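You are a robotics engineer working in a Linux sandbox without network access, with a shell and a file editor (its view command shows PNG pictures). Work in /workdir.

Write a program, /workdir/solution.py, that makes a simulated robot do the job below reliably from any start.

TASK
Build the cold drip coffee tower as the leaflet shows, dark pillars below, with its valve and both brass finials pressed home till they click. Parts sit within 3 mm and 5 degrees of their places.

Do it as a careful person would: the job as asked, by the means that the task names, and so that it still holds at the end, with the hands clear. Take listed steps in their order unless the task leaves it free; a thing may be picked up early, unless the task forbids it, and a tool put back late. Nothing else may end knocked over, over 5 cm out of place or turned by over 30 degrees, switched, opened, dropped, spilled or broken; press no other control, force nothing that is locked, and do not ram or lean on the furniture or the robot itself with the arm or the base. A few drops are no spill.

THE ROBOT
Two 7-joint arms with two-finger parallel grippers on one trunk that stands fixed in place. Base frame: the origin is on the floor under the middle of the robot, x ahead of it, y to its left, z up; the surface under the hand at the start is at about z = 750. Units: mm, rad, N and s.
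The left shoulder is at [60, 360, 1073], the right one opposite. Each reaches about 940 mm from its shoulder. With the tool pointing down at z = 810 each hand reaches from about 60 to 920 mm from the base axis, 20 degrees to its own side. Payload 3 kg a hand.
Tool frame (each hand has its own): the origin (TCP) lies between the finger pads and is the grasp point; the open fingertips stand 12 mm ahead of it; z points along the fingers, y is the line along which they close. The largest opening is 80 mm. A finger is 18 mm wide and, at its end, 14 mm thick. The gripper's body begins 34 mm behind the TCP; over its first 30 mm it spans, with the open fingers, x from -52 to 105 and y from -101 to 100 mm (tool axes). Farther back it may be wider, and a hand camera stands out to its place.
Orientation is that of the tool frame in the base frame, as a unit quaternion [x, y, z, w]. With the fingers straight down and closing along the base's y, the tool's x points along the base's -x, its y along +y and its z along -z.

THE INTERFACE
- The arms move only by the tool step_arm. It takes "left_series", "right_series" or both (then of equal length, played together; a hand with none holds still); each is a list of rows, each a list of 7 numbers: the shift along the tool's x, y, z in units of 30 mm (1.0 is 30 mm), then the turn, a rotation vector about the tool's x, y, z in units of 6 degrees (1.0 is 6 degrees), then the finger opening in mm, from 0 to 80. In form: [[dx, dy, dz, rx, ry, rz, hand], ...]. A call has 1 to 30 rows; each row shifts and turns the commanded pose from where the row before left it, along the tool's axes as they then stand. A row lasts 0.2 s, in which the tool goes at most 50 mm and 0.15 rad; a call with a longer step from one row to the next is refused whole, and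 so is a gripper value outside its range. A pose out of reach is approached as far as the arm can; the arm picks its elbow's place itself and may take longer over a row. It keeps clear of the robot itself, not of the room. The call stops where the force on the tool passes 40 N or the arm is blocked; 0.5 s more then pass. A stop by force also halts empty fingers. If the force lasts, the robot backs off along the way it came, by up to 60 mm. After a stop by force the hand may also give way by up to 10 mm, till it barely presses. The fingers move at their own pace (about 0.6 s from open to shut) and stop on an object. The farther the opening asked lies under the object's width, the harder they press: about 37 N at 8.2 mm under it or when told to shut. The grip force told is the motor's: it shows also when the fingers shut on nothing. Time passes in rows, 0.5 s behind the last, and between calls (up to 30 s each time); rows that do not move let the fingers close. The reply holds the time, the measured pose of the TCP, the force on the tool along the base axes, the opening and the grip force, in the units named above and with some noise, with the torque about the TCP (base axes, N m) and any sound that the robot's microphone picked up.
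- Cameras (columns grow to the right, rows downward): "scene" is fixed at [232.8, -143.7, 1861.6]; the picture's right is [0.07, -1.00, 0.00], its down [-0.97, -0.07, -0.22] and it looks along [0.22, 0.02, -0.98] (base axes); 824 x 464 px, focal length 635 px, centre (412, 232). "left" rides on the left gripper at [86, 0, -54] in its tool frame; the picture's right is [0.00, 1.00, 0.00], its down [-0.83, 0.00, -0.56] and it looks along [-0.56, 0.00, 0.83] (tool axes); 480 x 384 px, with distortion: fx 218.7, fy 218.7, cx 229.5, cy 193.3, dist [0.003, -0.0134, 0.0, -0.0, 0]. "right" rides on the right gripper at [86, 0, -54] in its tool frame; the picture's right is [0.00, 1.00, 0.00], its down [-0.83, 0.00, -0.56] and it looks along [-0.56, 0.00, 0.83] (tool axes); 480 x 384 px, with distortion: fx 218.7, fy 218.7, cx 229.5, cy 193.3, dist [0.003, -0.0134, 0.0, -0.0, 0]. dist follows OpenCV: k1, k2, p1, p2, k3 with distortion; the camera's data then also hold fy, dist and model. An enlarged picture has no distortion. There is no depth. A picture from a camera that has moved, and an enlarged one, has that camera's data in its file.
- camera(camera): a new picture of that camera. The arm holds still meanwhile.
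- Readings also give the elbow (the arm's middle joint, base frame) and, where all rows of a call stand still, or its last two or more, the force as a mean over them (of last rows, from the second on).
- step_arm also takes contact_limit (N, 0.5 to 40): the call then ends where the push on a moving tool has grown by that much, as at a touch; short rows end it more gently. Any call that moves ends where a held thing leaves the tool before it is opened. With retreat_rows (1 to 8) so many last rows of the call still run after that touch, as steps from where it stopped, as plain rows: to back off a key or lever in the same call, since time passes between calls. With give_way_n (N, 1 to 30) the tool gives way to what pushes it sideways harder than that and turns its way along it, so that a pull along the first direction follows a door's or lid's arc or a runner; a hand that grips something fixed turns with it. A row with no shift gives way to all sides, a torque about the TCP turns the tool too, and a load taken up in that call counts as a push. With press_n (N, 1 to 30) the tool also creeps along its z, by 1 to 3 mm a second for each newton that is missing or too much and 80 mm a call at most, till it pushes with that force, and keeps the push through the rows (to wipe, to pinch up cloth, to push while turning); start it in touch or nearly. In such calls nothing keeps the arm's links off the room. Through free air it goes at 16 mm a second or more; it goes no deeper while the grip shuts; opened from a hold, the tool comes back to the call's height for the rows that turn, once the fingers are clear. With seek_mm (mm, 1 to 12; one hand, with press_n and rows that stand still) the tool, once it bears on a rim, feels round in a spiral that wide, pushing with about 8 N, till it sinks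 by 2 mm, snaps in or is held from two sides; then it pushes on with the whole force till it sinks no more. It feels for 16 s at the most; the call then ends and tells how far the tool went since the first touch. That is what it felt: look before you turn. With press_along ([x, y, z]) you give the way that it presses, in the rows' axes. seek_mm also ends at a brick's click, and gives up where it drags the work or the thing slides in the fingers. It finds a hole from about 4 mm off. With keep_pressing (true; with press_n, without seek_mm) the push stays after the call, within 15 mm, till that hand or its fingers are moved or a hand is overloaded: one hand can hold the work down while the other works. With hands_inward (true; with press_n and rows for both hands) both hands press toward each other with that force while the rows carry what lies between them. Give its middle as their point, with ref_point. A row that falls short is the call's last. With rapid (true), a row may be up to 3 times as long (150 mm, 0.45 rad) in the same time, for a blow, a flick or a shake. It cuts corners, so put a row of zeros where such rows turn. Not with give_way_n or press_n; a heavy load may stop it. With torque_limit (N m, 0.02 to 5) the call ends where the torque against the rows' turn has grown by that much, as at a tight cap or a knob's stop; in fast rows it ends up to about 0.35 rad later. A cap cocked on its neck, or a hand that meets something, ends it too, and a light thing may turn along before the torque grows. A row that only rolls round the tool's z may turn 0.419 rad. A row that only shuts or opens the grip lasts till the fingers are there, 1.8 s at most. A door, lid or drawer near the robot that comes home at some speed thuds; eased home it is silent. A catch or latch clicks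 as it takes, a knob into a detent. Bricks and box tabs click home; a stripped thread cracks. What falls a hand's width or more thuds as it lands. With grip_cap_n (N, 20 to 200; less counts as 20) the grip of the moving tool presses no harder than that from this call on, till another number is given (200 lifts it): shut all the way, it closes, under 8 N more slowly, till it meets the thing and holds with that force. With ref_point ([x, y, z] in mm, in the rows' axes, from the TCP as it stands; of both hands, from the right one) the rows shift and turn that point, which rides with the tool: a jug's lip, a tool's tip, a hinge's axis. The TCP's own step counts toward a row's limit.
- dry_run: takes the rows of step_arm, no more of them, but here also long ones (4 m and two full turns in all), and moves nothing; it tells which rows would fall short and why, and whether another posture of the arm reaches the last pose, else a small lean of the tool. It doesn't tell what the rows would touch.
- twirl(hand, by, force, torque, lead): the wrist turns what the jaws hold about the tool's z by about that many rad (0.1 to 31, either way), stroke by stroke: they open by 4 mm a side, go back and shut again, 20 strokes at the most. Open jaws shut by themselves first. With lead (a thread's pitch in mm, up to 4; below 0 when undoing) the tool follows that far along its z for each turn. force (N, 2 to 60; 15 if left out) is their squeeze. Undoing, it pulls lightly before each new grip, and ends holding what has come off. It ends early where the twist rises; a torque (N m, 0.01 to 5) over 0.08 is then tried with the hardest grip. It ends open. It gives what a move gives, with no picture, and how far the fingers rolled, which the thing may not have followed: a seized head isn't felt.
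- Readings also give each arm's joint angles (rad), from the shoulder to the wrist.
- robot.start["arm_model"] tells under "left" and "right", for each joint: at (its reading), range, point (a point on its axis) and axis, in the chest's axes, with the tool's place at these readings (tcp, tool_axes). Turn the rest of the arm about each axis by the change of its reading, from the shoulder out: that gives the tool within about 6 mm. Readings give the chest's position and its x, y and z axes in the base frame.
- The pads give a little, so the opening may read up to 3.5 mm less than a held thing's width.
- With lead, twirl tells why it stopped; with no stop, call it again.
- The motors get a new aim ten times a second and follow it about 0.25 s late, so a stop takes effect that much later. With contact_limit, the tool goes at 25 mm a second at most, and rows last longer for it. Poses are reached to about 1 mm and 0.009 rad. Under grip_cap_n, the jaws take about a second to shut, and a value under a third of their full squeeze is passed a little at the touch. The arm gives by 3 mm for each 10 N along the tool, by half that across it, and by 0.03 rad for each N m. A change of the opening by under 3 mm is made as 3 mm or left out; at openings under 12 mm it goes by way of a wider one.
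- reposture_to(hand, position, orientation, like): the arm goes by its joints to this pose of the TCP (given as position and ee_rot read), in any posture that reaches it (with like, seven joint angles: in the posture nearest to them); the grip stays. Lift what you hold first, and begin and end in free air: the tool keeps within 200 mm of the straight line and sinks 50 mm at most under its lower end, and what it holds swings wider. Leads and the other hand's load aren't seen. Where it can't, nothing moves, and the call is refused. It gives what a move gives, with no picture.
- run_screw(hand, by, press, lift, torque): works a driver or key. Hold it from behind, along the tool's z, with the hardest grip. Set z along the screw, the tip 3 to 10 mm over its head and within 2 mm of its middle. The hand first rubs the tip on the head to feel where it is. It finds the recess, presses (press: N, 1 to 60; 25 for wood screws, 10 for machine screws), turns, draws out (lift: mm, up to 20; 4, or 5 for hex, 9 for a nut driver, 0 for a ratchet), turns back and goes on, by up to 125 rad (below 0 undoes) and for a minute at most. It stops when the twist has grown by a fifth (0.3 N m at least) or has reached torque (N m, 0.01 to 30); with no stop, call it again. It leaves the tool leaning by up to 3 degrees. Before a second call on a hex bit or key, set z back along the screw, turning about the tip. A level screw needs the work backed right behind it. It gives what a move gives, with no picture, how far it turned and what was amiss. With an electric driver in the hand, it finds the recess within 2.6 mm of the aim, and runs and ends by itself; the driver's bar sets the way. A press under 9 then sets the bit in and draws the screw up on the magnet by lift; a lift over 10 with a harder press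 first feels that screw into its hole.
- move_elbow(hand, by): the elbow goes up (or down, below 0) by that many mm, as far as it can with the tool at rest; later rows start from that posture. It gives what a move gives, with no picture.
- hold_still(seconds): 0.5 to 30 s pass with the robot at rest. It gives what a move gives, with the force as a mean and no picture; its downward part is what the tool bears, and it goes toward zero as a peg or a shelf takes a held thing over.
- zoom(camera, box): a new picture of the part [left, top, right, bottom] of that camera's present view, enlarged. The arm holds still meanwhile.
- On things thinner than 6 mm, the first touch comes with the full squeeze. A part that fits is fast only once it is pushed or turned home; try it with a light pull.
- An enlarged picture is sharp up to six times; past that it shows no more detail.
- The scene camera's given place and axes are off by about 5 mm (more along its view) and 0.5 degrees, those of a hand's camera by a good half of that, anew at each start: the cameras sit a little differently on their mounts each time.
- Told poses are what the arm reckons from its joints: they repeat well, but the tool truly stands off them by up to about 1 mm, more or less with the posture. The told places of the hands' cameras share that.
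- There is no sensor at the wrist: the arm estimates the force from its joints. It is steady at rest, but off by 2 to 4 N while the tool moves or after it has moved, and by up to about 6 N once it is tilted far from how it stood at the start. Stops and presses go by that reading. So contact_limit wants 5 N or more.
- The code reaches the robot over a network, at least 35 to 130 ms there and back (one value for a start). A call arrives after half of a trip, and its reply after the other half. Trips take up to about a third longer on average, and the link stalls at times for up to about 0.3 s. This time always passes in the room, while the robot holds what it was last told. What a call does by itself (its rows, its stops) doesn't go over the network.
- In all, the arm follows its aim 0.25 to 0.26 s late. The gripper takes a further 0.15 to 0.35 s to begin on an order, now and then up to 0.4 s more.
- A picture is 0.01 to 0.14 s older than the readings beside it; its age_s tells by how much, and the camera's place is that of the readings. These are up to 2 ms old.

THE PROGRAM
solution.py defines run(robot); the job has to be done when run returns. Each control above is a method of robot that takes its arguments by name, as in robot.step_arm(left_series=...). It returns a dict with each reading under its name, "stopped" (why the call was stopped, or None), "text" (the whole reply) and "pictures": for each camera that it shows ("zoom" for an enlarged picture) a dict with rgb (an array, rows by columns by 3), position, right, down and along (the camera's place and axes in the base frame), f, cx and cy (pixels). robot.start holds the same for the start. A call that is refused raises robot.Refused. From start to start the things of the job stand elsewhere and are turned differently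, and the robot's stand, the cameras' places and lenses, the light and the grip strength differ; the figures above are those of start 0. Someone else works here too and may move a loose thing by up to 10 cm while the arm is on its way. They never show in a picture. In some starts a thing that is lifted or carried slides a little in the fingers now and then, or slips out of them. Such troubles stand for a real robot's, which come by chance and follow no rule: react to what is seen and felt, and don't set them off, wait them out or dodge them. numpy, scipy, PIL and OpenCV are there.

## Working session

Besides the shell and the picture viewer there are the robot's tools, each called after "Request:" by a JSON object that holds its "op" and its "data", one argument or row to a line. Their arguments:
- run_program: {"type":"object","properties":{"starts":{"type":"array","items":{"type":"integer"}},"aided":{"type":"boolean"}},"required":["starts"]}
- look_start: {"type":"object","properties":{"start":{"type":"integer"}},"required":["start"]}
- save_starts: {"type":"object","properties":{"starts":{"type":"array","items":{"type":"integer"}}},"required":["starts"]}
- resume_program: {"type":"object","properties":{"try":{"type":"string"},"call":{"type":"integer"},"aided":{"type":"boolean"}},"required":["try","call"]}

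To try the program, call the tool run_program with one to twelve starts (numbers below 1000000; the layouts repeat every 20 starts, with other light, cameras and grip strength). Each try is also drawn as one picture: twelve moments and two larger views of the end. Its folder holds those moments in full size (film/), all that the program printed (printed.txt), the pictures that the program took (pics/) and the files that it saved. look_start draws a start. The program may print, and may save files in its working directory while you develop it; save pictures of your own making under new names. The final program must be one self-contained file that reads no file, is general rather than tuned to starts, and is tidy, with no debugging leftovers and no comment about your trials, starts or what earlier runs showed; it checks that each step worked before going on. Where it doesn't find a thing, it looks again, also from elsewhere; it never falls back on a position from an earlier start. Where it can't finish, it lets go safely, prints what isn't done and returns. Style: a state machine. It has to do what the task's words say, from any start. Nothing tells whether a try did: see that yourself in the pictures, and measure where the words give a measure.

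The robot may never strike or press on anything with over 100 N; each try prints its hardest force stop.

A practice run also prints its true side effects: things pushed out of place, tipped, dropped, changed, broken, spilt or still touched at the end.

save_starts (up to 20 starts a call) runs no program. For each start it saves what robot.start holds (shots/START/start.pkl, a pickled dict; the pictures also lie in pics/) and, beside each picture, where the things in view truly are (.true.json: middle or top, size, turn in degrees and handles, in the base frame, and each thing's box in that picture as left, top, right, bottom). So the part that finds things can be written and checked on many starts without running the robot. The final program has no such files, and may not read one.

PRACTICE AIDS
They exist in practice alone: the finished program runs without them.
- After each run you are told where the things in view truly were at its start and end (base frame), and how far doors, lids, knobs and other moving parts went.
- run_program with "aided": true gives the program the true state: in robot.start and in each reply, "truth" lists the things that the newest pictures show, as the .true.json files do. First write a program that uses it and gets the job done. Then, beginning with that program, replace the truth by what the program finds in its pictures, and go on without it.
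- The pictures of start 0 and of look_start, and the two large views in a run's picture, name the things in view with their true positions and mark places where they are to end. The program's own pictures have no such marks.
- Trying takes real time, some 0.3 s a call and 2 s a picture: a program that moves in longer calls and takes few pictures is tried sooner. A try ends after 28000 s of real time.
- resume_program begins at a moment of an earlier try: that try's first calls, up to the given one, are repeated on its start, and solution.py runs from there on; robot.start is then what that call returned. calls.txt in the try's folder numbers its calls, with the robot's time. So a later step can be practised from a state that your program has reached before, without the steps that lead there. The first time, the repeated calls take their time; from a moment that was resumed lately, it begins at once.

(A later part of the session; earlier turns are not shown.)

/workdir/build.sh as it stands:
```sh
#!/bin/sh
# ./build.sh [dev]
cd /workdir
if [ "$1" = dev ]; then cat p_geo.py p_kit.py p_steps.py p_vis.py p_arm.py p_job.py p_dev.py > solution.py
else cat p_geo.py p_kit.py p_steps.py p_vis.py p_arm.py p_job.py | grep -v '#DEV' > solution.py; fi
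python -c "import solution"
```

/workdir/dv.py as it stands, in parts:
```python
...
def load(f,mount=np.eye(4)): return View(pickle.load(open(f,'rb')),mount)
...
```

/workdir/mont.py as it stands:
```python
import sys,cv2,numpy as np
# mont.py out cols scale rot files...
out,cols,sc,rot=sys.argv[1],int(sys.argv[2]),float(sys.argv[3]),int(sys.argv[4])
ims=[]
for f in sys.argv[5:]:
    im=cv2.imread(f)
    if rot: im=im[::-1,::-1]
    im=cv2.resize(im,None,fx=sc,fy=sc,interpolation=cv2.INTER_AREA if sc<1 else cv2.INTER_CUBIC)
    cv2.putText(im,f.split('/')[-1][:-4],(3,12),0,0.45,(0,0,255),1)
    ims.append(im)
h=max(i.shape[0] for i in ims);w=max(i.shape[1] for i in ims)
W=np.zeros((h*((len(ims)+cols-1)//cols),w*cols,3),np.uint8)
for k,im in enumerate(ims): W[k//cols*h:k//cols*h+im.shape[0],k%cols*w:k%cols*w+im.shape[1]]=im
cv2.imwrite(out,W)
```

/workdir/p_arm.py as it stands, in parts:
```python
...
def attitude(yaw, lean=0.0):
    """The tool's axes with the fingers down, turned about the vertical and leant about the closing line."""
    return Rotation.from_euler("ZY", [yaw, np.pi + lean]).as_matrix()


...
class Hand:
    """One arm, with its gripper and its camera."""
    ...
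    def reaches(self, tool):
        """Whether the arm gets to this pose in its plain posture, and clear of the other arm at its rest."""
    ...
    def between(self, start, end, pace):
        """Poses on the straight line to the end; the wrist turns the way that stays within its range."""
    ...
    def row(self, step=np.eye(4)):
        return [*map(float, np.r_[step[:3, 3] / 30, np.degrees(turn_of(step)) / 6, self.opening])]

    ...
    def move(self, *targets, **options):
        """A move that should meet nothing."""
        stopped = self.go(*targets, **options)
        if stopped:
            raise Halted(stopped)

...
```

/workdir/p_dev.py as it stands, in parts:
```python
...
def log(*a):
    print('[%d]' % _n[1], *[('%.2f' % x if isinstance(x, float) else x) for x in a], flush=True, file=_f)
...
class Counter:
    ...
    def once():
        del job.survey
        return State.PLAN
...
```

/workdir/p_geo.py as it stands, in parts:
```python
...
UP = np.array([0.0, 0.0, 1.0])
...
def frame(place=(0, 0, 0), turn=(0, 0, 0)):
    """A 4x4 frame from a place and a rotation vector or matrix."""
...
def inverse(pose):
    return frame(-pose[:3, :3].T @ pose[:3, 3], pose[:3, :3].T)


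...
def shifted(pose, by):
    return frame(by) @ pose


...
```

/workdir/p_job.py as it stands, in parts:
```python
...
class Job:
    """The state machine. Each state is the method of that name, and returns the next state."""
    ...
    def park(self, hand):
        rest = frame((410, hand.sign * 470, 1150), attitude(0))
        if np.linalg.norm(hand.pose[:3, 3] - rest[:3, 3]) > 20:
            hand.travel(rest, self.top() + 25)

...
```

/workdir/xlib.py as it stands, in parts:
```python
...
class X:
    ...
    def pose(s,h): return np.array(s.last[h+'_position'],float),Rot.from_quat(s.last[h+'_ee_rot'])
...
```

```bash
cd /workdir; A=runs/023_start38; B=runs/023_start39; C=runs/023_start52; python mont.py v/a.png 3 1 1 $A/o347.jpg $A/o364.jpg $A/o424.jpg $B/o402.jpg $C/o189.jpg $C/o263.jpg; python mont.py v/b.png 2 0.55 0 $A/pan360.jpg $B/pan434.jpg;  sed -n '/\[437\]/,/\[450\]/p' $A/log.txt | cut -c1-150; grep -B6 -A3 "left the tool" $A/log.txt $B/log.txt runs/023_start44/log.txt| grep -E "width|TEXT" | cut -c1-200 | sed 's/; the commanded pose.* \[\[/ [[/'; grep -A12 "== finial" $B/log.txt | sed -n 1,24p | cut -c1-120
```

```text
[437]   found finial 0.85 [452.81 385.94 754.  ]
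[437] == finial left 60.00 10.00 -0.00
[439] hover 0.64 [-5.54  0.24 -0.35] 0.67 [-5.13  0.71 -1.21] 0.77
[441] both 0.62 [0.09 0.11 0.19] 0.63 [ 0.03 -0.03  1.14] 2.01
[443] low 0.97 [ 0.25  0.47 -0.26] err [-1.26  0.    1.26]
[444] width 19.80 21 [ 0.3  1.1 -1.6]
[447] held 0.95 [ 0.3  -0.09  1.04] [-0.12 -0.7  -0.02] 19.50
[448] board 0.96 [ 0.61  0.2  -0.41] 0.09
[449] guide 0.98 [-0.05 -0.5   0.  ] [ 0.05 -0.7  -0.09]
[453]  rim [0. 0.] [-0.13 -0.12  8.87] [-0.2  2.1 -1. ] 
[454]  at 3 [ 0.07 -0.12  3.47] [ 0.4  1.9 -1.5] 
[455]  at -3 [ 1.11 -0.22  0.67] [-0.1  2.  -0.2] STOP
[456]    TEXT heard: snap [[610.4, 160.7, 974.2]]
[457]  pressed 16 [ 1.37 -0.16 -0.33] [-1.   1.2  6.5] True
[461] check 0.93 [-0.13 -0.09  0.04] 0.32
[461] == finial left 0.00 0.00 0.00
[463] hover 0.93 [  4.53 -17.99  -0.62] 0.93 [  4.53 -17.99  -0.62] 0.00
[465] both 0.92 [-0.15  0.03  0.57] 0.92 [-0.14  0.03  0.74] 0.66
[467] low 0.94 [ 0.35  0.39 -0.21] err [ 0.07  0.03 -0.57]
[468] width 20.10 21 [1.8 0.7 1.5]
[471] held 0.91 [-0.75 -0.01 -0.86] [ 0.78 -0.26  0.  ] 20.10
[472] board 0.95 [-0.37  0.09  0.01] -0.11
[473] guide 0.98 [-0.42 -0.1   0.  ] [ 0.27 -0.57  0.1 ]
[477]  rim [0. 0.] [0.23 0.25 7.61] [ 0.9  0.4 -2.1] 
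[478]  at 3 [0.33 0.25 2.61] [ 0.5 -0.2 -1.8] 
[479]  at -3 [0.73 0.05 0.71] [ 0.5  0.2 -0.5] STOP
[480]    TEXT heard: snap [[595.5, 38.0, 969.5]]
[481]  pressed 16 [ 1.17 -0.47 -1.09] [1.4 1.3 8.7] True
[485] check 0.91 [ 0.02  0.06 -0.44] 0.42
[485] == water tank right 0.00 0.00 0.00
[488] hover 0.96 [ 1.24 -2.14 -1.55] 0.96 [ 1.24 -2.14 -1.55] 0.07
[490] both 0.95 [-0.01 -0.16  0.12] 0.95 [ 0.   -0.16  0.12] 0.14
[492] low 0.92 [ 0.31 -0.08 -0.14] err [-0.1   0.75 -1.52]
[493] width 62.00 62 [-1.1  0.4  0.5]
[496] held 0.93 [-0.12 -0.03 -0.75] [-0.06 -0.27  0.  ] 62.00
[497] board 0.86 [ 0.39 -1.3  -2.05] -0.10
[501]  rim [0. 0.] [ 0.21 -0.09  8.53] [-0.3  1.3 -0.1] 
[502]  at 3 [0.51 0.01 2.63] [ 0.2  0.7 -0.3] 
[503]  at -3 [-0.09  0.11 -0.47] [-0.4  0.4  5.3] 
[507] check 0.95 [ 0.37  0.11 -0.57] 0.12
[507] == valve left -0.00 0.00 0.00
[510] hover 0.23 [ 15.55 -10.37   0.07] 0.90 [ 17.81 -21.87   1.1 ] 3.21
[512] both 0.19 [-2.29 11.49 -1.06] 0.89 [-3.36  1.4  -0.54] 4.65
[514] low 0.91 [ 0.57  0.39 -0.13] err [-1.26 -0.52 -2.16]
[515] width 15.80 15.70 [ 1.3  0.6 -1.1]
[518] held 0.97 [-0.44  0.24 -0.15] [-0.12 -0.6  -0.  ] 15.80
[519] board 0.84 [-0.12  0.98  1.32] 0.11
[520] guide 0.97 [-0.25 -0.06  0.02] [0.13 0.05 0.02]
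[524]  rim [0. 0.] [ 0.54  0.3  10.93] [1.2 1.1 2.5] 
[525]  at 3 [0.9  0.04 6.03] [1.6 1.1 5.4] 
[526]  at -3 [1.24 0.1  4.73] [1.3 0.3 0.2] STOP
[528]  pressed 16 [ 1.51 -0.31  3.74] [0.9 1.  8. ] False
[529]    TEXT heard: snap [[602.9, 99.8, 1016.0]]
[530]  pressed 22 [ 1.96 -0.36  0.04] [0.4 1.  8.7] True
[534] check 0.97 [0.76 0.01 0.16] 0.44
[534] == tank cover right 0.00 0.00 0.00
[537] hover 0.91 [-1.97 -1.54 -2.29] 0.91 [-1.97 -1.54 -2.29] 0.13
[539] both 0.86 [-0.13 -0.27  0.65] 0.86 [-0.21 -0.31  0.72] 0.50
[541] low 0.97 [-0.16 -0.04  0.51] err [ 0.88  0.06 -1.66]
[542] width 27.00 28 [0.3 0.9 1.3]
[545] held 0.90 [ 0.65 -0.02  0.73] [ 0.05 -0.28  0.  ] 26.70
[546] board 0.90 [ 0.79 -1.15 -1.63] 0.02
[547] guide 0.97 [ 0.47  0.07 -0.1 ] [ 0.6   0.12 -0.08]
[548] guide 0.98 [-0.25  0.02  0.01] [0.65 0.1  0.01]
[552]  rim [0. 0.] [-0.01  0.13 29.96] [-0.4  0.8  1.3] 
[553]  at 3 [-0.31 -0.17  2.36] [-1.4  1.1  1.4] 
[554]  at -3 [ 0.04 -0.08 -0.35] [-1.6 -0.2  6.5] 
[558] check 0.96 [-0.17  0.52 -0.42] 0.03
runs/023_start38/log.txt-[65] width 58.00 58 [-0.4  0.6  0.9]
runs/023_start38/log.txt:[67]    TEXT stopped in row 5 (right hand): the held thing left the tool [[529.8, -79.3, 921.3]]
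runs/023_start38/log.txt-[331] width 19.80 21 [0.7 2.2 2.5]
runs/023_start38/log.txt:[333]    TEXT stopped in row 1 (left hand): the held thing left the tool [[401.9, 468.5, 806.5]]
runs/023_start39/log.txt-[354] width 20.20 21 [ 0.5 -2.5  6. ]
runs/023_start39/log.txt:[356]    TEXT stopped in row 4 (left hand): the held thing left the tool [[317.7, 321.1, 911.7]]
runs/023_start44/log.txt-[87] width 58.10 58 [ 0.  -1.1  0.6]
runs/023_start44/log.txt:[89]    TEXT stopped in row 5 (right hand): the held thing left the tool [[440.2, -249.3, 920.3]]
runs/023_start44/log.txt-[92]    TEXT heard: thud [[270.5, -249.9, 1090.5]]
[321] == finial left -30.00 15.00 -0.00
[323] hover 0.96 [  3.34 -10.95  -0.91] 0.96 [  3.34 -10.95  -0.91] 0.02
[325] both 0.72 [0.   0.54 0.63] 0.73 [-0.06  0.57  1.42] 1.70
[327] low 0.95 [ 0.45 -0.   -0.42] err [-0.41  1.06  0.81]
[328] width 19.40 21 [ 0.3 -2.1  2.1]
[331] held 0.90 [0.19 0.1  0.36] [-0.1  -0.16 -0.03] 19.80
[332] board 0.97 [-0.73  0.09  0.13] 0.10
[333] guide 0.79 [ 0.14 -0.58  0.  ] [-0.04 -0.57 -0.19]
[337]  rim [0. 0.] [ 0.37 -0.26  9.76] [ 0.7 -1.6  0.7] 
[338]  at 3 [ 0.47 -0.26  3.66] [-0.2 -2.6  2.1] 
[339]  at -3 [ 0.71 -0.26  0.16] [-0.9 -2.4  6.1] 
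[341]  pressed 16 [ 0.86 -0.21 -0.14] [ 0.2 -2.8  7.5] False
[342]    TEXT heard: snap [[492.6, -39.2, 971.6]]
--
[347] == finial left 0.00 20.00 0.00
[349] hover 0.94 [  2.9  -10.79  -1.14] 0.94 [  2.9  -10.79  -1.14] 0.03
[351] both 0.94 [ 0.05  0.1  -0.22] 0.94 [ 0.73 -0.05  0.25] 3.53
[353] low 0.97 [0.19 0.38 0.39] err [-0.53 -0.51 -0.46]
[354] width 20.20 21 [ 0.5 -2.5  6. ]
[356]    TEXT stopped in row 4 (left hand): the held thing left the tool; the commanded pose is now the measured one [[3
[356] SETBACK a move was stopped (stopped in row 4 (left hand): the held thing left the tool; the commanded pose is now 
[358] SETBACK the finial slipped out of the fingers
[400]   found finial 0.69 [353.62 315.02 754.  ]
[400] == finial left -0.00 10.00 0.00
```

View /workdir/v/a.png

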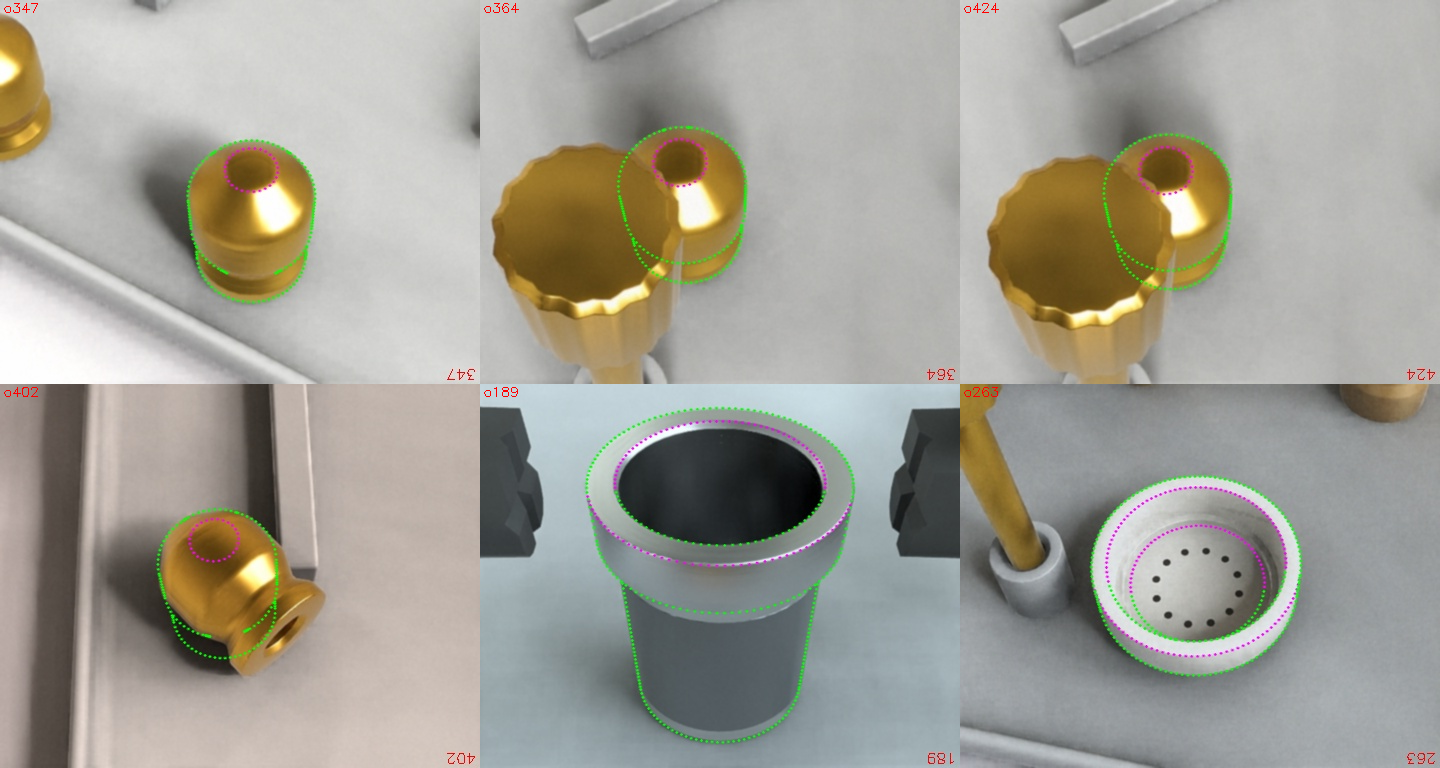

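View /workdir/v/b.png

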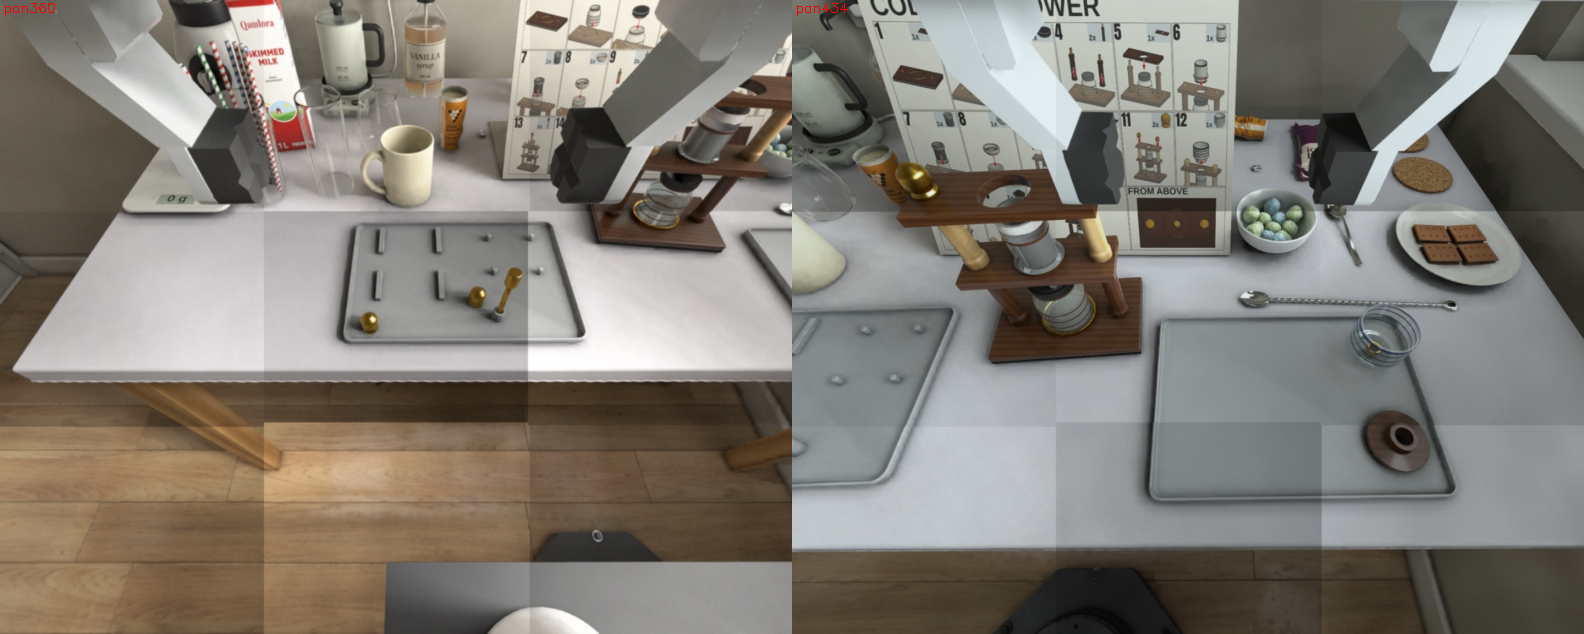

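```bash
cd /workdir
head -c 500 shots/0/pics/000_scene.true.json; echo; grep "==" runs/023_start34/log.txt | tail -6
cat >> p_dev.py <<'E'
if os.path.exists('/workdir/hook.py'):
    exec(open('/workdir/hook.py').read())
E
cat > hook.py <<'E'
_note = Hand.note
TR = {}
def note(self, reply):
    _note(self, reply)
    if 'truth' not in reply or 1: log('      .', self.side, self.pose[:3, 3], self.force, self.width, '|', ' / '.join(l for l in reply['text'].split('\n') if ':' not in l[:28] or l.startswith(('press','note','stopped')))[:260])
Hand.note = note
_chk = Job.check
def check(self):
    r = _chk(self)
    rep = self.robot.camera(camera='scene')
    T = rep.get('truth') or []
    T = T['things'] if isinstance(T, dict) else T
    f = [t for t in T if 'foot' in t['name']]
    if f: log('TRUTH', ' '.join('%s%s' % (t['name'].split()[-1][:4], np.round(np.subtract(t['centre'], f[0]['centre']), 2)) for t in T if t['centre'][2] > 850))
    return r
Job.check = check
E
./build.sh dev; echo /workdir/runs/023_start34/$(ls runs/023_start34 | grep ^st | sed -n 12p) | tee resume.txt; ls runs/023_start34 | grep ^st | tr '\n' ' '
```

```text
{"time_s": 0.0, "things": [{"name": "drip tower foot", "centre": [611.0, -44.0, 766.0], "size": [176.0, 112.0, 32.0], "yaw": -96.0, "tilt": 0, "foot_top_z": [750.0, 782.0], "box": [316, 119, 422, 193]}, {"name": "tower deck", "centre": [561.0, 345.0, 766.0], "size": [152.0, 57.0, 10.0], "yaw": -91.0, "tilt": 0, "foot_top_z": [761.0, 771.0], "box": [137, 166, 195, 186]}, {"name": "tower deck", "centre": [477.0, 346.0, 766.0], "size": [152.0, 57.0, 10.0], "yaw": -91.0, "tilt": 0, "foot_top_z": [76
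[279] == deck left 3.90 0.00 -3.37
[302] == finial left -15.00 0.00 -0.00
[328] == finial left -0.00 0.00 0.00
[359] == water tank right 0.00 0.00 0.00
[381] == valve left 0.00 0.00 0.00
[412] == tank cover right -0.00 0.00 0.00
/workdir/runs/023_start34/st279.pkl
st036.pkl st058.pkl st079.pkl st101.pkl st123.pkl st144.pkl st167.pkl st189.pkl st211.pkl st235.pkl st257.pkl st279.pkl st302.pkl st328.pkl st359.pkl st381.pkl st412.pkl st436.pkl 
```

```bash
cd /workdir; echo /workdir/runs/023_start34/st302.pkl > resume.txt; sed -n 300,304p runs/023_start34/calls.txt
```

```text
300 441.1 s step_arm
301 442.1 s step_arm
302 442.1 s zoom
303 447.0 s step_arm
304 447.0 s zoom
```

Request:
{"op": "resume_program", "data": {
  "try": "023_start34",
  "call": 302,
  "aided": true
}}

```text
start 34: the program ran to its end; ended at 639 s after 140 calls; force stops 0; side effects: none; picture: runs/024_start34/film.png
truly, at the start (base frame, mm): drip tower foot middle [645.0, 4.0, 766.0], turned -93.0 degrees; tower deck middle [596.0, 351.0, 766.0], turned -86.0 degrees; tower deck middle [512.0, 346.0, 766.0], turned -86.0 degrees; long dark pillar middle [608.0, 236.0, 812.0], turned -86.0 degrees; long dark pillar middle [612.0, 172.0, 812.0], turned -86.0 degrees; short pale pillar middle [542.0, 231.0, 802.0], turned -86.0 degrees; short pale pillar middle [546.0, 167.0, 802.0], turned -86.0 degrees; white drip spreader middle [472.0, 167.0, 762.0], turned -86.0 degrees; glass carafe middle [585.0, -200.0, 786.0], turned -91.0 degrees; black drip catcher middle [481.0, -197.0, 762.0], turned -91.0 degrees; glass brew cylinder middle [583.0, -300.0, 782.0], turned -91.0 degrees; steel coffee filter middle [479.0, -297.0, 778.0], turned -91.0 degrees; glass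 water tank middle [580.0, -404.0, 785.0], turned -91.0 degrees; wooden tank cover middle [476.0, -401.0, 765.0], turned -91.0 degrees; brass finial middle [443.0, 391.0, 767.0], turned -86.0 degrees; brass finial middle [447.0, 329.0, 767.0], turned -86.0 degrees
truly, at the end (base frame, mm): drip tower foot middle [645.0, 4.0, 766.0], turned -93.0 degrees; tower deck middle [645.0, 4.0, 863.0], turned -93.0 degrees; tower deck middle [646.0, 3.0, 945.0], turned -93.0 degrees; long dark pillar middle [642.0, -58.0, 824.0], turned -89.0 degrees; long dark pillar middle [649.0, 66.0, 824.0], turned -56.0 degrees; short pale pillar middle [642.0, -59.0, 916.0], turned -84.0 degrees; short pale pillar middle [649.0, 65.0, 916.0], turned -53.0 degrees; white drip spreader middle [644.0, 3.0, 920.0], turned -128.0 degrees; glass carafe middle [646.0, 3.0, 798.0], turned -92.0 degrees; black drip catcher middle [646.0, 4.0, 831.0], turned -118.0 degrees; glass brew cylinder middle [645.0, 4.0, 882.0], turned -95.0 degrees; steel coffee filter middle [645.0, 4.0, 894.0], turned -95.0 degrees; glass water tank middle [647.0, 3.0, 967.0], turned -94.0 degrees; wooden tank cover middle [647.0, 3.0, 1002.0], turned -95.0 degrees; brass finial middle [642.0, -59.0, 963.0], turned -89.0 degrees; brass finial middle [649.0, 65.0, 963.0], turned -70.0 degrees
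Step 14: a move was stopped (the arm fell short).
Step 16: a move was stopped (the arm fell short).
The tower is built.
```

```bash
cd /workdir; L=runs/024_start34/log.txt; grep TRUTH $L | cut -c1-400; awk '/ rim /{p=1} /check/{p=0} p' $L | sed 's/  */ /g' | cut -c1-200 | sed -n '18,40p;48,72p' | grep -v "^\[[0-9]*\] \. .*| *$" | head -5;  awk '/ rim /{p=1} /check/{p=0} p' $L | sed 's/  */ /g' | cut -c1-230 | sed -n '18,42p;50,74p'
```

```text
[329] TRUTH deck[ 0.  0. 97.] deck[  1.  -1. 179.] pill[ -3. -62. 150.] pill[  4.  61. 150.] spre[  0.  -1. 154.] cyli[  0.   0. 116.] filt[  0.  -1. 128.] fini[  4.  61. 198.]
[360] TRUTH deck[ 0.  0. 97.] deck[  1.  -1. 179.] pill[ -3. -63. 150.] pill[  4.  61. 150.] spre[ -1.  -1. 154.] cyli[  0.   0. 116.] filt[  0.   0. 128.] fini[ -3. -63. 198.] fini[  4.  61. 198.]
[383] TRUTH deck[ 0.  0. 97.] deck[  1.  -1. 179.] pill[ -3. -63. 150.] pill[  4.  61. 150.] spre[ -1.  -1. 154.] cyli[  0.   0. 116.] filt[  0.   0. 128.] tank[  1.   0. 201.] fini[ -3. -63. 197.] fini[  4.  61. 197.]
[416] TRUTH deck[ 0.  0. 97.] deck[  1.  -1. 179.] pill[ -3. -63. 150.] pill[  4.  61. 150.] spre[ -1.  -1. 154.] cyli[  0.   0. 116.] filt[  0.   0. 128.] tank[  2.  -1. 201.] fini[ -3. -63. 197.] valv[  2.  -1. 216.]
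[441] TRUTH deck[ 0.  0. 97.] deck[  1.  -1. 179.] pill[ -3. -63. 150.] pill[  4.  61. 150.] spre[ -1.  -1. 154.] cyli[  0.   0. 116.] filt[  0.   0. 128.] tank[  2.  -1. 201.] cove[  2.  -1. 236.] fini[ -3. -63. 197.] fini[  4.  61. 197.]
[346] at 3 [-0.09 -0.03 2.93] [-0.5 -0.2 0.5] 
[347] . left [639.6 -58.8 971.3] [-0.5 0.6 2.9] 20.10 | left joints allow a turn about the tool's z of: [4.712, -1.396] / stopped in row 6 (left hand): the force on the tool changed by as much as was 
[347] at -3 [ 0.51 -0.33 0.43] [-0.5 0.6 2.9] STOP
[348] . left [640.3 -59.6 970.9] [-0.7 1.5 15.5] 20.10 | left joints allow a turn about the tool's z of: [4.712, -1.571]
[349] . left [639.7 -59.2 971.3] [0.7 1.1 7.4] 20.10 | left joints allow a turn about the tool's z of: [4.712, -1.396]
[346] at 3 [-0.09 -0.03 2.93] [-0.5 -0.2 0.5] 
[347] . left [639.6 -58.8 971.3] [-0.5 0.6 2.9] 20.10 | left joints allow a turn about the tool's z of: [4.712, -1.396] / stopped in row 6 (left hand): the force on the tool changed by as much as was asked; the commanded pose now 
[347] at -3 [ 0.51 -0.33 0.43] [-0.5 0.6 2.9] STOP
[348] . left [640.3 -59.6 970.9] [-0.7 1.5 15.5] 20.10 | left joints allow a turn about the tool's z of: [4.712, -1.571]
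[349] . left [639.7 -59.2 971.3] [0.7 1.1 7.4] 20.10 | left joints allow a turn about the tool's z of: [4.712, -1.396]
[349] pressed 16 [ 0.65 -0.77 0.43] [0.7 1.1 7.4] False
[350] . left [640.5 -59.2 968.5] [-0.3 1.5 21.7] 20.10 | left joints allow a turn about the tool's z of: [4.712, -1.571]
[351] . left [640. -58.3 968.7] [ 0.7 -1.2 10. ] 20.10 | left joints allow a turn about the tool's z of: [4.712, -1.571]
[351] pressed 22 [ 0.99 0.18 -2.17] [ 0.7 -1.2 10. ] False
[352] TEXT heard: snap [[641.4, -59.8, 966.0]]
[352] . left [641.4 -59.8 966. ] [-0.1 1.1 29.5] 19.70 | left joints allow a turn about the tool's z of: [4.712, -1.571]
[353] . left [640.8 -58.8 966.3] [-0.3 1.6 15.2] 19.70 | left joints allow a turn about the tool's z of: [4.712, -1.571]
[353] pressed 30 [ 1.91 -0.35 -4.55] [-0.3 1.6 15.2] True
[354] . left [640.9 -58.3 966.3] [-0.1 0.3 -0.4] 32.60 | left joints allow a turn about the tool's z of: [4.712, -1.571]
[355] . left [639.2 -58.4 977. ] [-0.7 1.8 -1.6] 32.60 | left joints allow a turn about the tool's z of: [4.712, -1.396]
[355] STRAYED [1.72 0.03 9.3 ] [-0. 0.01 -0. ] [-0.7 1.8 -1.6] [639.2 -58.4 977. ]
[355] SETBACK a move was stopped (the arm fell short)
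[356] . left [639.2 -58.4 976.7] [-0.5 1.6 -1.4] 32.60 | left joints allow a turn about the tool's z of: [4.712, -1.396]
[357] . left [639.1 -58.3 996.8] [ 1.1 -0.5 -1.7] 32.60 | left joints allow a turn about the tool's z of: [4.712, -1.396]
[358] . left [ 639.5 -59. 1022.1] [-2. 0.7 -0.8] 32.60 | left joints allow a turn about the tool's z of: [4.712, -1.396]
[376] rim [0. 0.] [ 0.05 -0.08 8.54] [ 0.3 -2.1 0.4] 
[377] . right [646.5 3.8 990.3] [-0.4 -2.4 -0.3] 61.90 | right joints allow a turn about the tool's z of: [1.571, -4.538]
[377] at 3 [0.05 0.22 2.74] [-0.4 -2.4 -0.3] 
[378] . right [646.5 4. 987.4] [ 0. -0.8 5.2] 61.90 | right joints allow a turn about the tool's z of: [1.571, -4.538]
[378] at -3 [ 0.16 0.31 -0.16] [ 0. -0.8 5.2] 
[402] at -3 [ 0.51 -0.36 5.93] [-0.3 0. 0.6] STOP
[403] . left [ 647.2 2.8 1023.8] [-0.3 2.1 15. ] 15.00 | left joints allow a turn about the tool's z of: [4.538, -1.571]
[404] . left [ 647.4 2.9 1023.7] [0.1 0.6 8.7] 15.00 | left joints allow a turn about the tool's z of: [4.538, -1.571]
[404] pressed 16 [ 0.95 -0.56 4.93] [0.1 0.6 8.7] False
[405] . left [ 648. 2.6 1023. ] [-0.5 1.9 21. ] 15.00 | left joints allow a turn about the tool's z of: [4.538, -1.571]
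[406] . left [ 648. 2.9 1022.9] [-0.7 0.7 11.2] 15.00 | left joints allow a turn about the tool's z of: [4.538, -1.571]
[406] pressed 22 [ 2.03 -0.88 4.13] [-0.7 0.7 11.2] False
[407] TEXT heard: snap [[648.2, 3.0, 1018.7]]
[407] . left [ 648.2 3. 1018.7] [-0.4 2.4 30.5] 15.00 | left joints allow a turn about the tool's z of: [4.538, -1.571]
[408] . left [ 647.9 3.1 1018.7] [ 1.7 -0.7 15.8] 15.00 | left joints allow a turn about the tool's z of: [4.538, -1.571]
[408] pressed 30 [ 2.09 -0.84 -0.07] [ 1.7 -0.7 15.8] True
[409] . left [ 647.9 3.2 1018.7] [ 1.3 -0.4 -0.1] 27.90 | left joints allow a turn about the tool's z of: [4.538, -1.571]
[410] . left [ 646.8 3.1 1029.9] [-0.4 -0.5 -1. ] 27.90 | left joints allow a turn about the tool's z of: [4.538, -1.571]
[411] . left [ 646.6 3.1 1054.6] [-1.3 0.2 -1. ] 27.90 | left joints allow a turn about the tool's z of: [4.538, -1.571]
[411] STRAYED [ 1.37 -0.05 9.09] [-0.01 0.01 0. ] [-1.3 0.2 -1. ] [ 646.6 3.1 1054.6]
[411] SETBACK a move was stopped (the arm fell short)
[412] . left [ 646.7 3.3 1054.6] [-1.4 0.2 -0.6] 27.90 | left joints allow a turn about the tool's z of: [4.538, -1.571]
[413] . left [ 646.8 3. 1074.8] [-2.4 0.7 0. ] 27.90 | left joints allow a turn about the tool's z of: [4.538, -1.571]
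[414] . left [ 647. 3. 1099.7] [ 0.1 1.4 -0.3] 27.90 | left joints allow a turn about the tool's z of: [4.538, -1.571]
[434] rim [0. 0.] [ 0.16 0.01 29.68] [ 2.4 -1.1 0.7] 
[435] . right [ 647. 2.5 1017.4] [ 1.6 -1. 1. ] 26.90 | right joints allow a turn about the tool's z of: [1.571, -4.538]
[435] at 3 [ 0.46 -0.79 2.48] [ 1.6 -1. 1. ] 
[436] . right [ 647.2 2.9 1014.7] [ 0.3 -0.8 6.1] 26.90 | right joints allow a turn about the tool's z of: [1.571, -4.538]
[436] at -3 [ 0.71 -0.44 -0.21] [ 0.3 -0.8 6.1] 
[437] . right [ 647.1 2.9 1014.8] [ 0.7 -0.6 1.1] 39.80 | right joints allow a turn about the tool's z of: [1.571, -4.538]
```

```bash
cd /workdir
cat > hook.py <<'E'
def run(robot):
    j = Job(robot); h = j.hands[0]
    j.park(j.hands[1])
    h.move(frame((450, 250, 1050), attitude(0)))
    out = []
    def dry(t):
        mid = shifted(t, UP * max(0, 1050 - t[2, 3]))
        P = [h.aim]
        for g, n in ((mid, 22), (t, 6)):
            L = list(h.between(P[-1], g, 40)); idx = np.unique(np.linspace(0, len(L) - 1, min(n, len(L))).round().astype(int)); P += [L[i] for i in idx]
        try: r = robot.dry_run(left_series=[h.row(inverse(a) @ b) for a, b in zip(P, P[1:])])
        except robot.Refused as e: return 'REF ' + str(e)
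        if not out: print(r.keys(), r['text'])
        return r['text']
    for x in (320, 420, 520, 620):
        for y in (-200, 100, 300, 450):
            for hd in range(-180, 180, 30):
                t = frame((x, y, 771), attitude(np.radians(hd), np.radians(38))); out.append(('pick', x, y, 771, hd, t, h.reaches(t), dry(t)))
    for x in (500, 600, 710):
        for y in (-160, 0, 160):
            for z in (856, 1060):
                for hd in range(-120, 91, 30):
                    t = frame((x, y, z), attitude(np.radians(hd), np.radians(-52))); out.append(('seat', x, y, z, hd, t, h.reaches(t), dry(t)))
    pickle.dump(out, open('dry.pkl', 'wb'))
E
./build.sh dev
```

```text
(no output)
```

Request:
{"op": "run_program", "data": {
  "starts": [0],
  "aided": true
}}

```text
start 0: the program ran to its end; ended at 33 s after 338 calls; force stops 0; side effects: none; picture: runs/025_start0/film.png
truly, at the start (base frame, mm): drip tower foot middle [611.0, -44.0, 766.0], turned -96.0 degrees; tower deck middle [561.0, 345.0, 766.0], turned -91.0 degrees; tower deck middle [477.0, 346.0, 766.0], turned -91.0 degrees; long dark pillar middle [563.0, 228.0, 812.0], turned -91.0 degrees; long dark pillar middle [562.0, 165.0, 812.0], turned -91.0 degrees; short pale pillar middle [497.0, 230.0, 802.0], turned -91.0 degrees; short pale pillar middle [496.0, 166.0, 802.0], turned -91.0 degrees; white drip spreader middle [422.0, 171.0, 762.0], turned -91.0 degrees; glass carafe middle [539.0, -288.0, 786.0], turned -92.0 degrees; black drip catcher middle [435.0, -284.0, 762.0], turned -92.0 degrees; glass brew cylinder middle [535.0, -388.0, 782.0], turned -92.0 degrees; steel coffee filter middle [431.0, -384.0, 778.0], turned -92.0 degrees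; glass water tank middle [531.0, -492.0, 785.0], turned -92.0 degrees; wooden tank cover middle [427.0, -488.0, 765.0], turned -92.0 degrees; brass finial middle [412.0, 397.0, 767.0], turned -91.0 degrees; brass finial middle [411.0, 335.0, 767.0], turned -91.0 degrees
truly, at the end (base frame, mm): drip tower foot middle [611.0, -44.0, 766.0], turned -96.0 degrees; tower deck middle [561.0, 345.0, 766.0], turned -91.0 degrees; tower deck middle [477.0, 346.0, 766.0], turned -91.0 degrees; long dark pillar middle [563.0, 228.0, 812.0], turned -91.0 degrees; long dark pillar middle [562.0, 165.0, 812.0], turned -91.0 degrees; short pale pillar middle [497.0, 230.0, 802.0], turned -91.0 degrees; short pale pillar middle [496.0, 166.0, 802.0], turned -91.0 degrees; white drip spreader middle [422.0, 171.0, 762.0], turned -91.0 degrees; glass carafe middle [539.0, -288.0, 786.0], turned -92.0 degrees; black drip catcher middle [435.0, -284.0, 762.0], turned -92.0 degrees; glass brew cylinder middle [535.0, -388.0, 782.0], turned -92.0 degrees; steel coffee filter middle [431.0, -384.0, 778.0], turned -92.0 degrees; glass water tank middle [531.0, -492.0, 785.0], turned -92.0 degrees; wooden tank cover middle [427.0, -488.0, 765.0], turned -92.0 degrees; brass finial middle [412.0, 397.0, 767.0], turned -91.0 degrees; brass finial middle [411.0, 335.0, 767.0], turned -91.0 degrees
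dict_keys(['stopped', 'text', 'every row is in reach', 'truth', 'pictures']) every row is in reach
```

```bash
cd /workdir; python - <<'E'
import pickle,re,collections
D=pickle.load(open('runs/025_start0/dry.pkl','rb'))
rows=collections.OrderedDict(); why=collections.Counter()
for k,x,y,z,hd,t,r,txt in D:
    ok='every row is in reach' in txt
    c=('#' if r else '+') if ok else ('.' if not r else 'X')
    rows.setdefault((k,x,y,z),[]).append(c)
    if not ok and r: why[re.sub(r'[-\d.]+','',txt)[:230]]+=1
print('pick headings -180..150, seat -120..90;  # both ok, + only robot, X only my model')
L=[f'{k} {x} {y:4d} {z:4d} '+''.join(v) for (k,x,y,z),v in rows.items()]
for i in range(17): print('%-36s %s'%(L[i],L[i+17]))
for w,n in why.most_common(6): print(n,w)
print([txt for k,x,y,z,hd,t,r,txt in D if r and 'every row' not in txt][:2])
S=pickle.load(open('shots/0/start.pkl','rb')); print(S['arm_model']['left'])
E
```

```text
pick headings -180..150, seat -120..90;  # both ok, + only robot, X only my model
pick 320 -200  771 ####X###+.##      seat 500 -160 1060 ######..
pick 320  100  771 ########++.#      seat 500    0  856 ######++
pick 320  300  771 ...######+..      seat 500    0 1060 ######++
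pick 320  450  771 ...+######+.      seat 500  160  856 #######+
pick 420 -200  771 ###X.X##++##      seat 500  160 1060 #######+
pick 420  100  771 #########++#      seat 600 -160  856 ######..
pick 420  300  771 #########++.      seat 600 -160 1060 ######..
pick 420  450  771 .#########+.      seat 600    0  856 #######+
pick 520 -200  771 ##X....#+++#      seat 600    0 1060 #######+
pick 520  100  771 #########++X      seat 600  160  856 #######+
pick 520  300  771 ##########++      seat 600  160 1060 #######+
pick 520  450  771 +#########++      seat 710 -160  856 .#####..
pick 620 -200  771 ##......+++#      seat 710 -160 1060 .#####..
pick 620  100  771 #########++#      seat 710    0  856 #######.
pick 620  300  771 ##########++      seat 710    0 1060 #######.
pick 620  450  771 +#########++      seat 710  160  856 #######+
seat 500 -160  856 ######..          seat 710  160 1060 #######+
3 left hand would fall short: row , , , , , ,  (row : the arm would meet the other arm; short by  mm and  rad; another posture of the arm reaches the last pose)
1 left hand would fall short: row ,  (row : the arm is stretched; short by  mm and  rad; another posture of the arm reaches the last pose)
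1 left hand would fall short: row ,  (row : joint  at its end ( is at the shoulder); short by  mm and  rad; another posture of the arm reaches the last pose)
['left hand would fall short: row 15, 16, 17, 18, 19, 20, 21 (row 15: the arm would meet the other arm; short by 8.0 mm and 0.017 rad; another posture of the arm reaches the last pose)', 'left hand would fall short: row 19, 20, 21, 22, 23, 24, 25 (row 19: the arm would meet the other arm; short by 24.0 mm and 0.087 rad; another posture of the arm reaches the last pose)']
{'at': [0.18169, -0.34121, 0.14539, 2.40751, 0.05603, 1.07303, 0.29147], 'range': [[-2.86234, 2.86234], [-1.72788, 1.72788], [-2.86234, 2.86234], [0.10472, 3.03687], [-2.86234, 2.86234], [-0.57596, 3.12414], [-3.64774, 2.07694]], 'point': [[60.0, 360.0, 0.0], [60.0, 360.0, 0.0], [-44.0, 379.1, 297.8], [29.5, 353.4, 325.1], [388.9, 240.5, 214.0], [388.9, 240.5, 214.0], [473.1, 215.1, 106.9]], 'axis': [[0.0, 0.0, -1.0], [0.1807, 0.9835, 0.0], [0.3291, -0.0605, -0.9424], [0.3131, 0.9485, 0.0485], [-0.8411, 0.2532, 0.4779], [0.2879, 0.9577, -0.0007], [0.0006, 0.0006, 1.0]], 'slides': [False, False, False, False, False, False, False], 'tcp': [473.0, 215.0, 6.9], 'tool_axes': [[-1.0, 0.0005, 0.0006], [0.0005, 1.0, -0.0006], [-0.0006, -0.0006, -1.0]]}
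```

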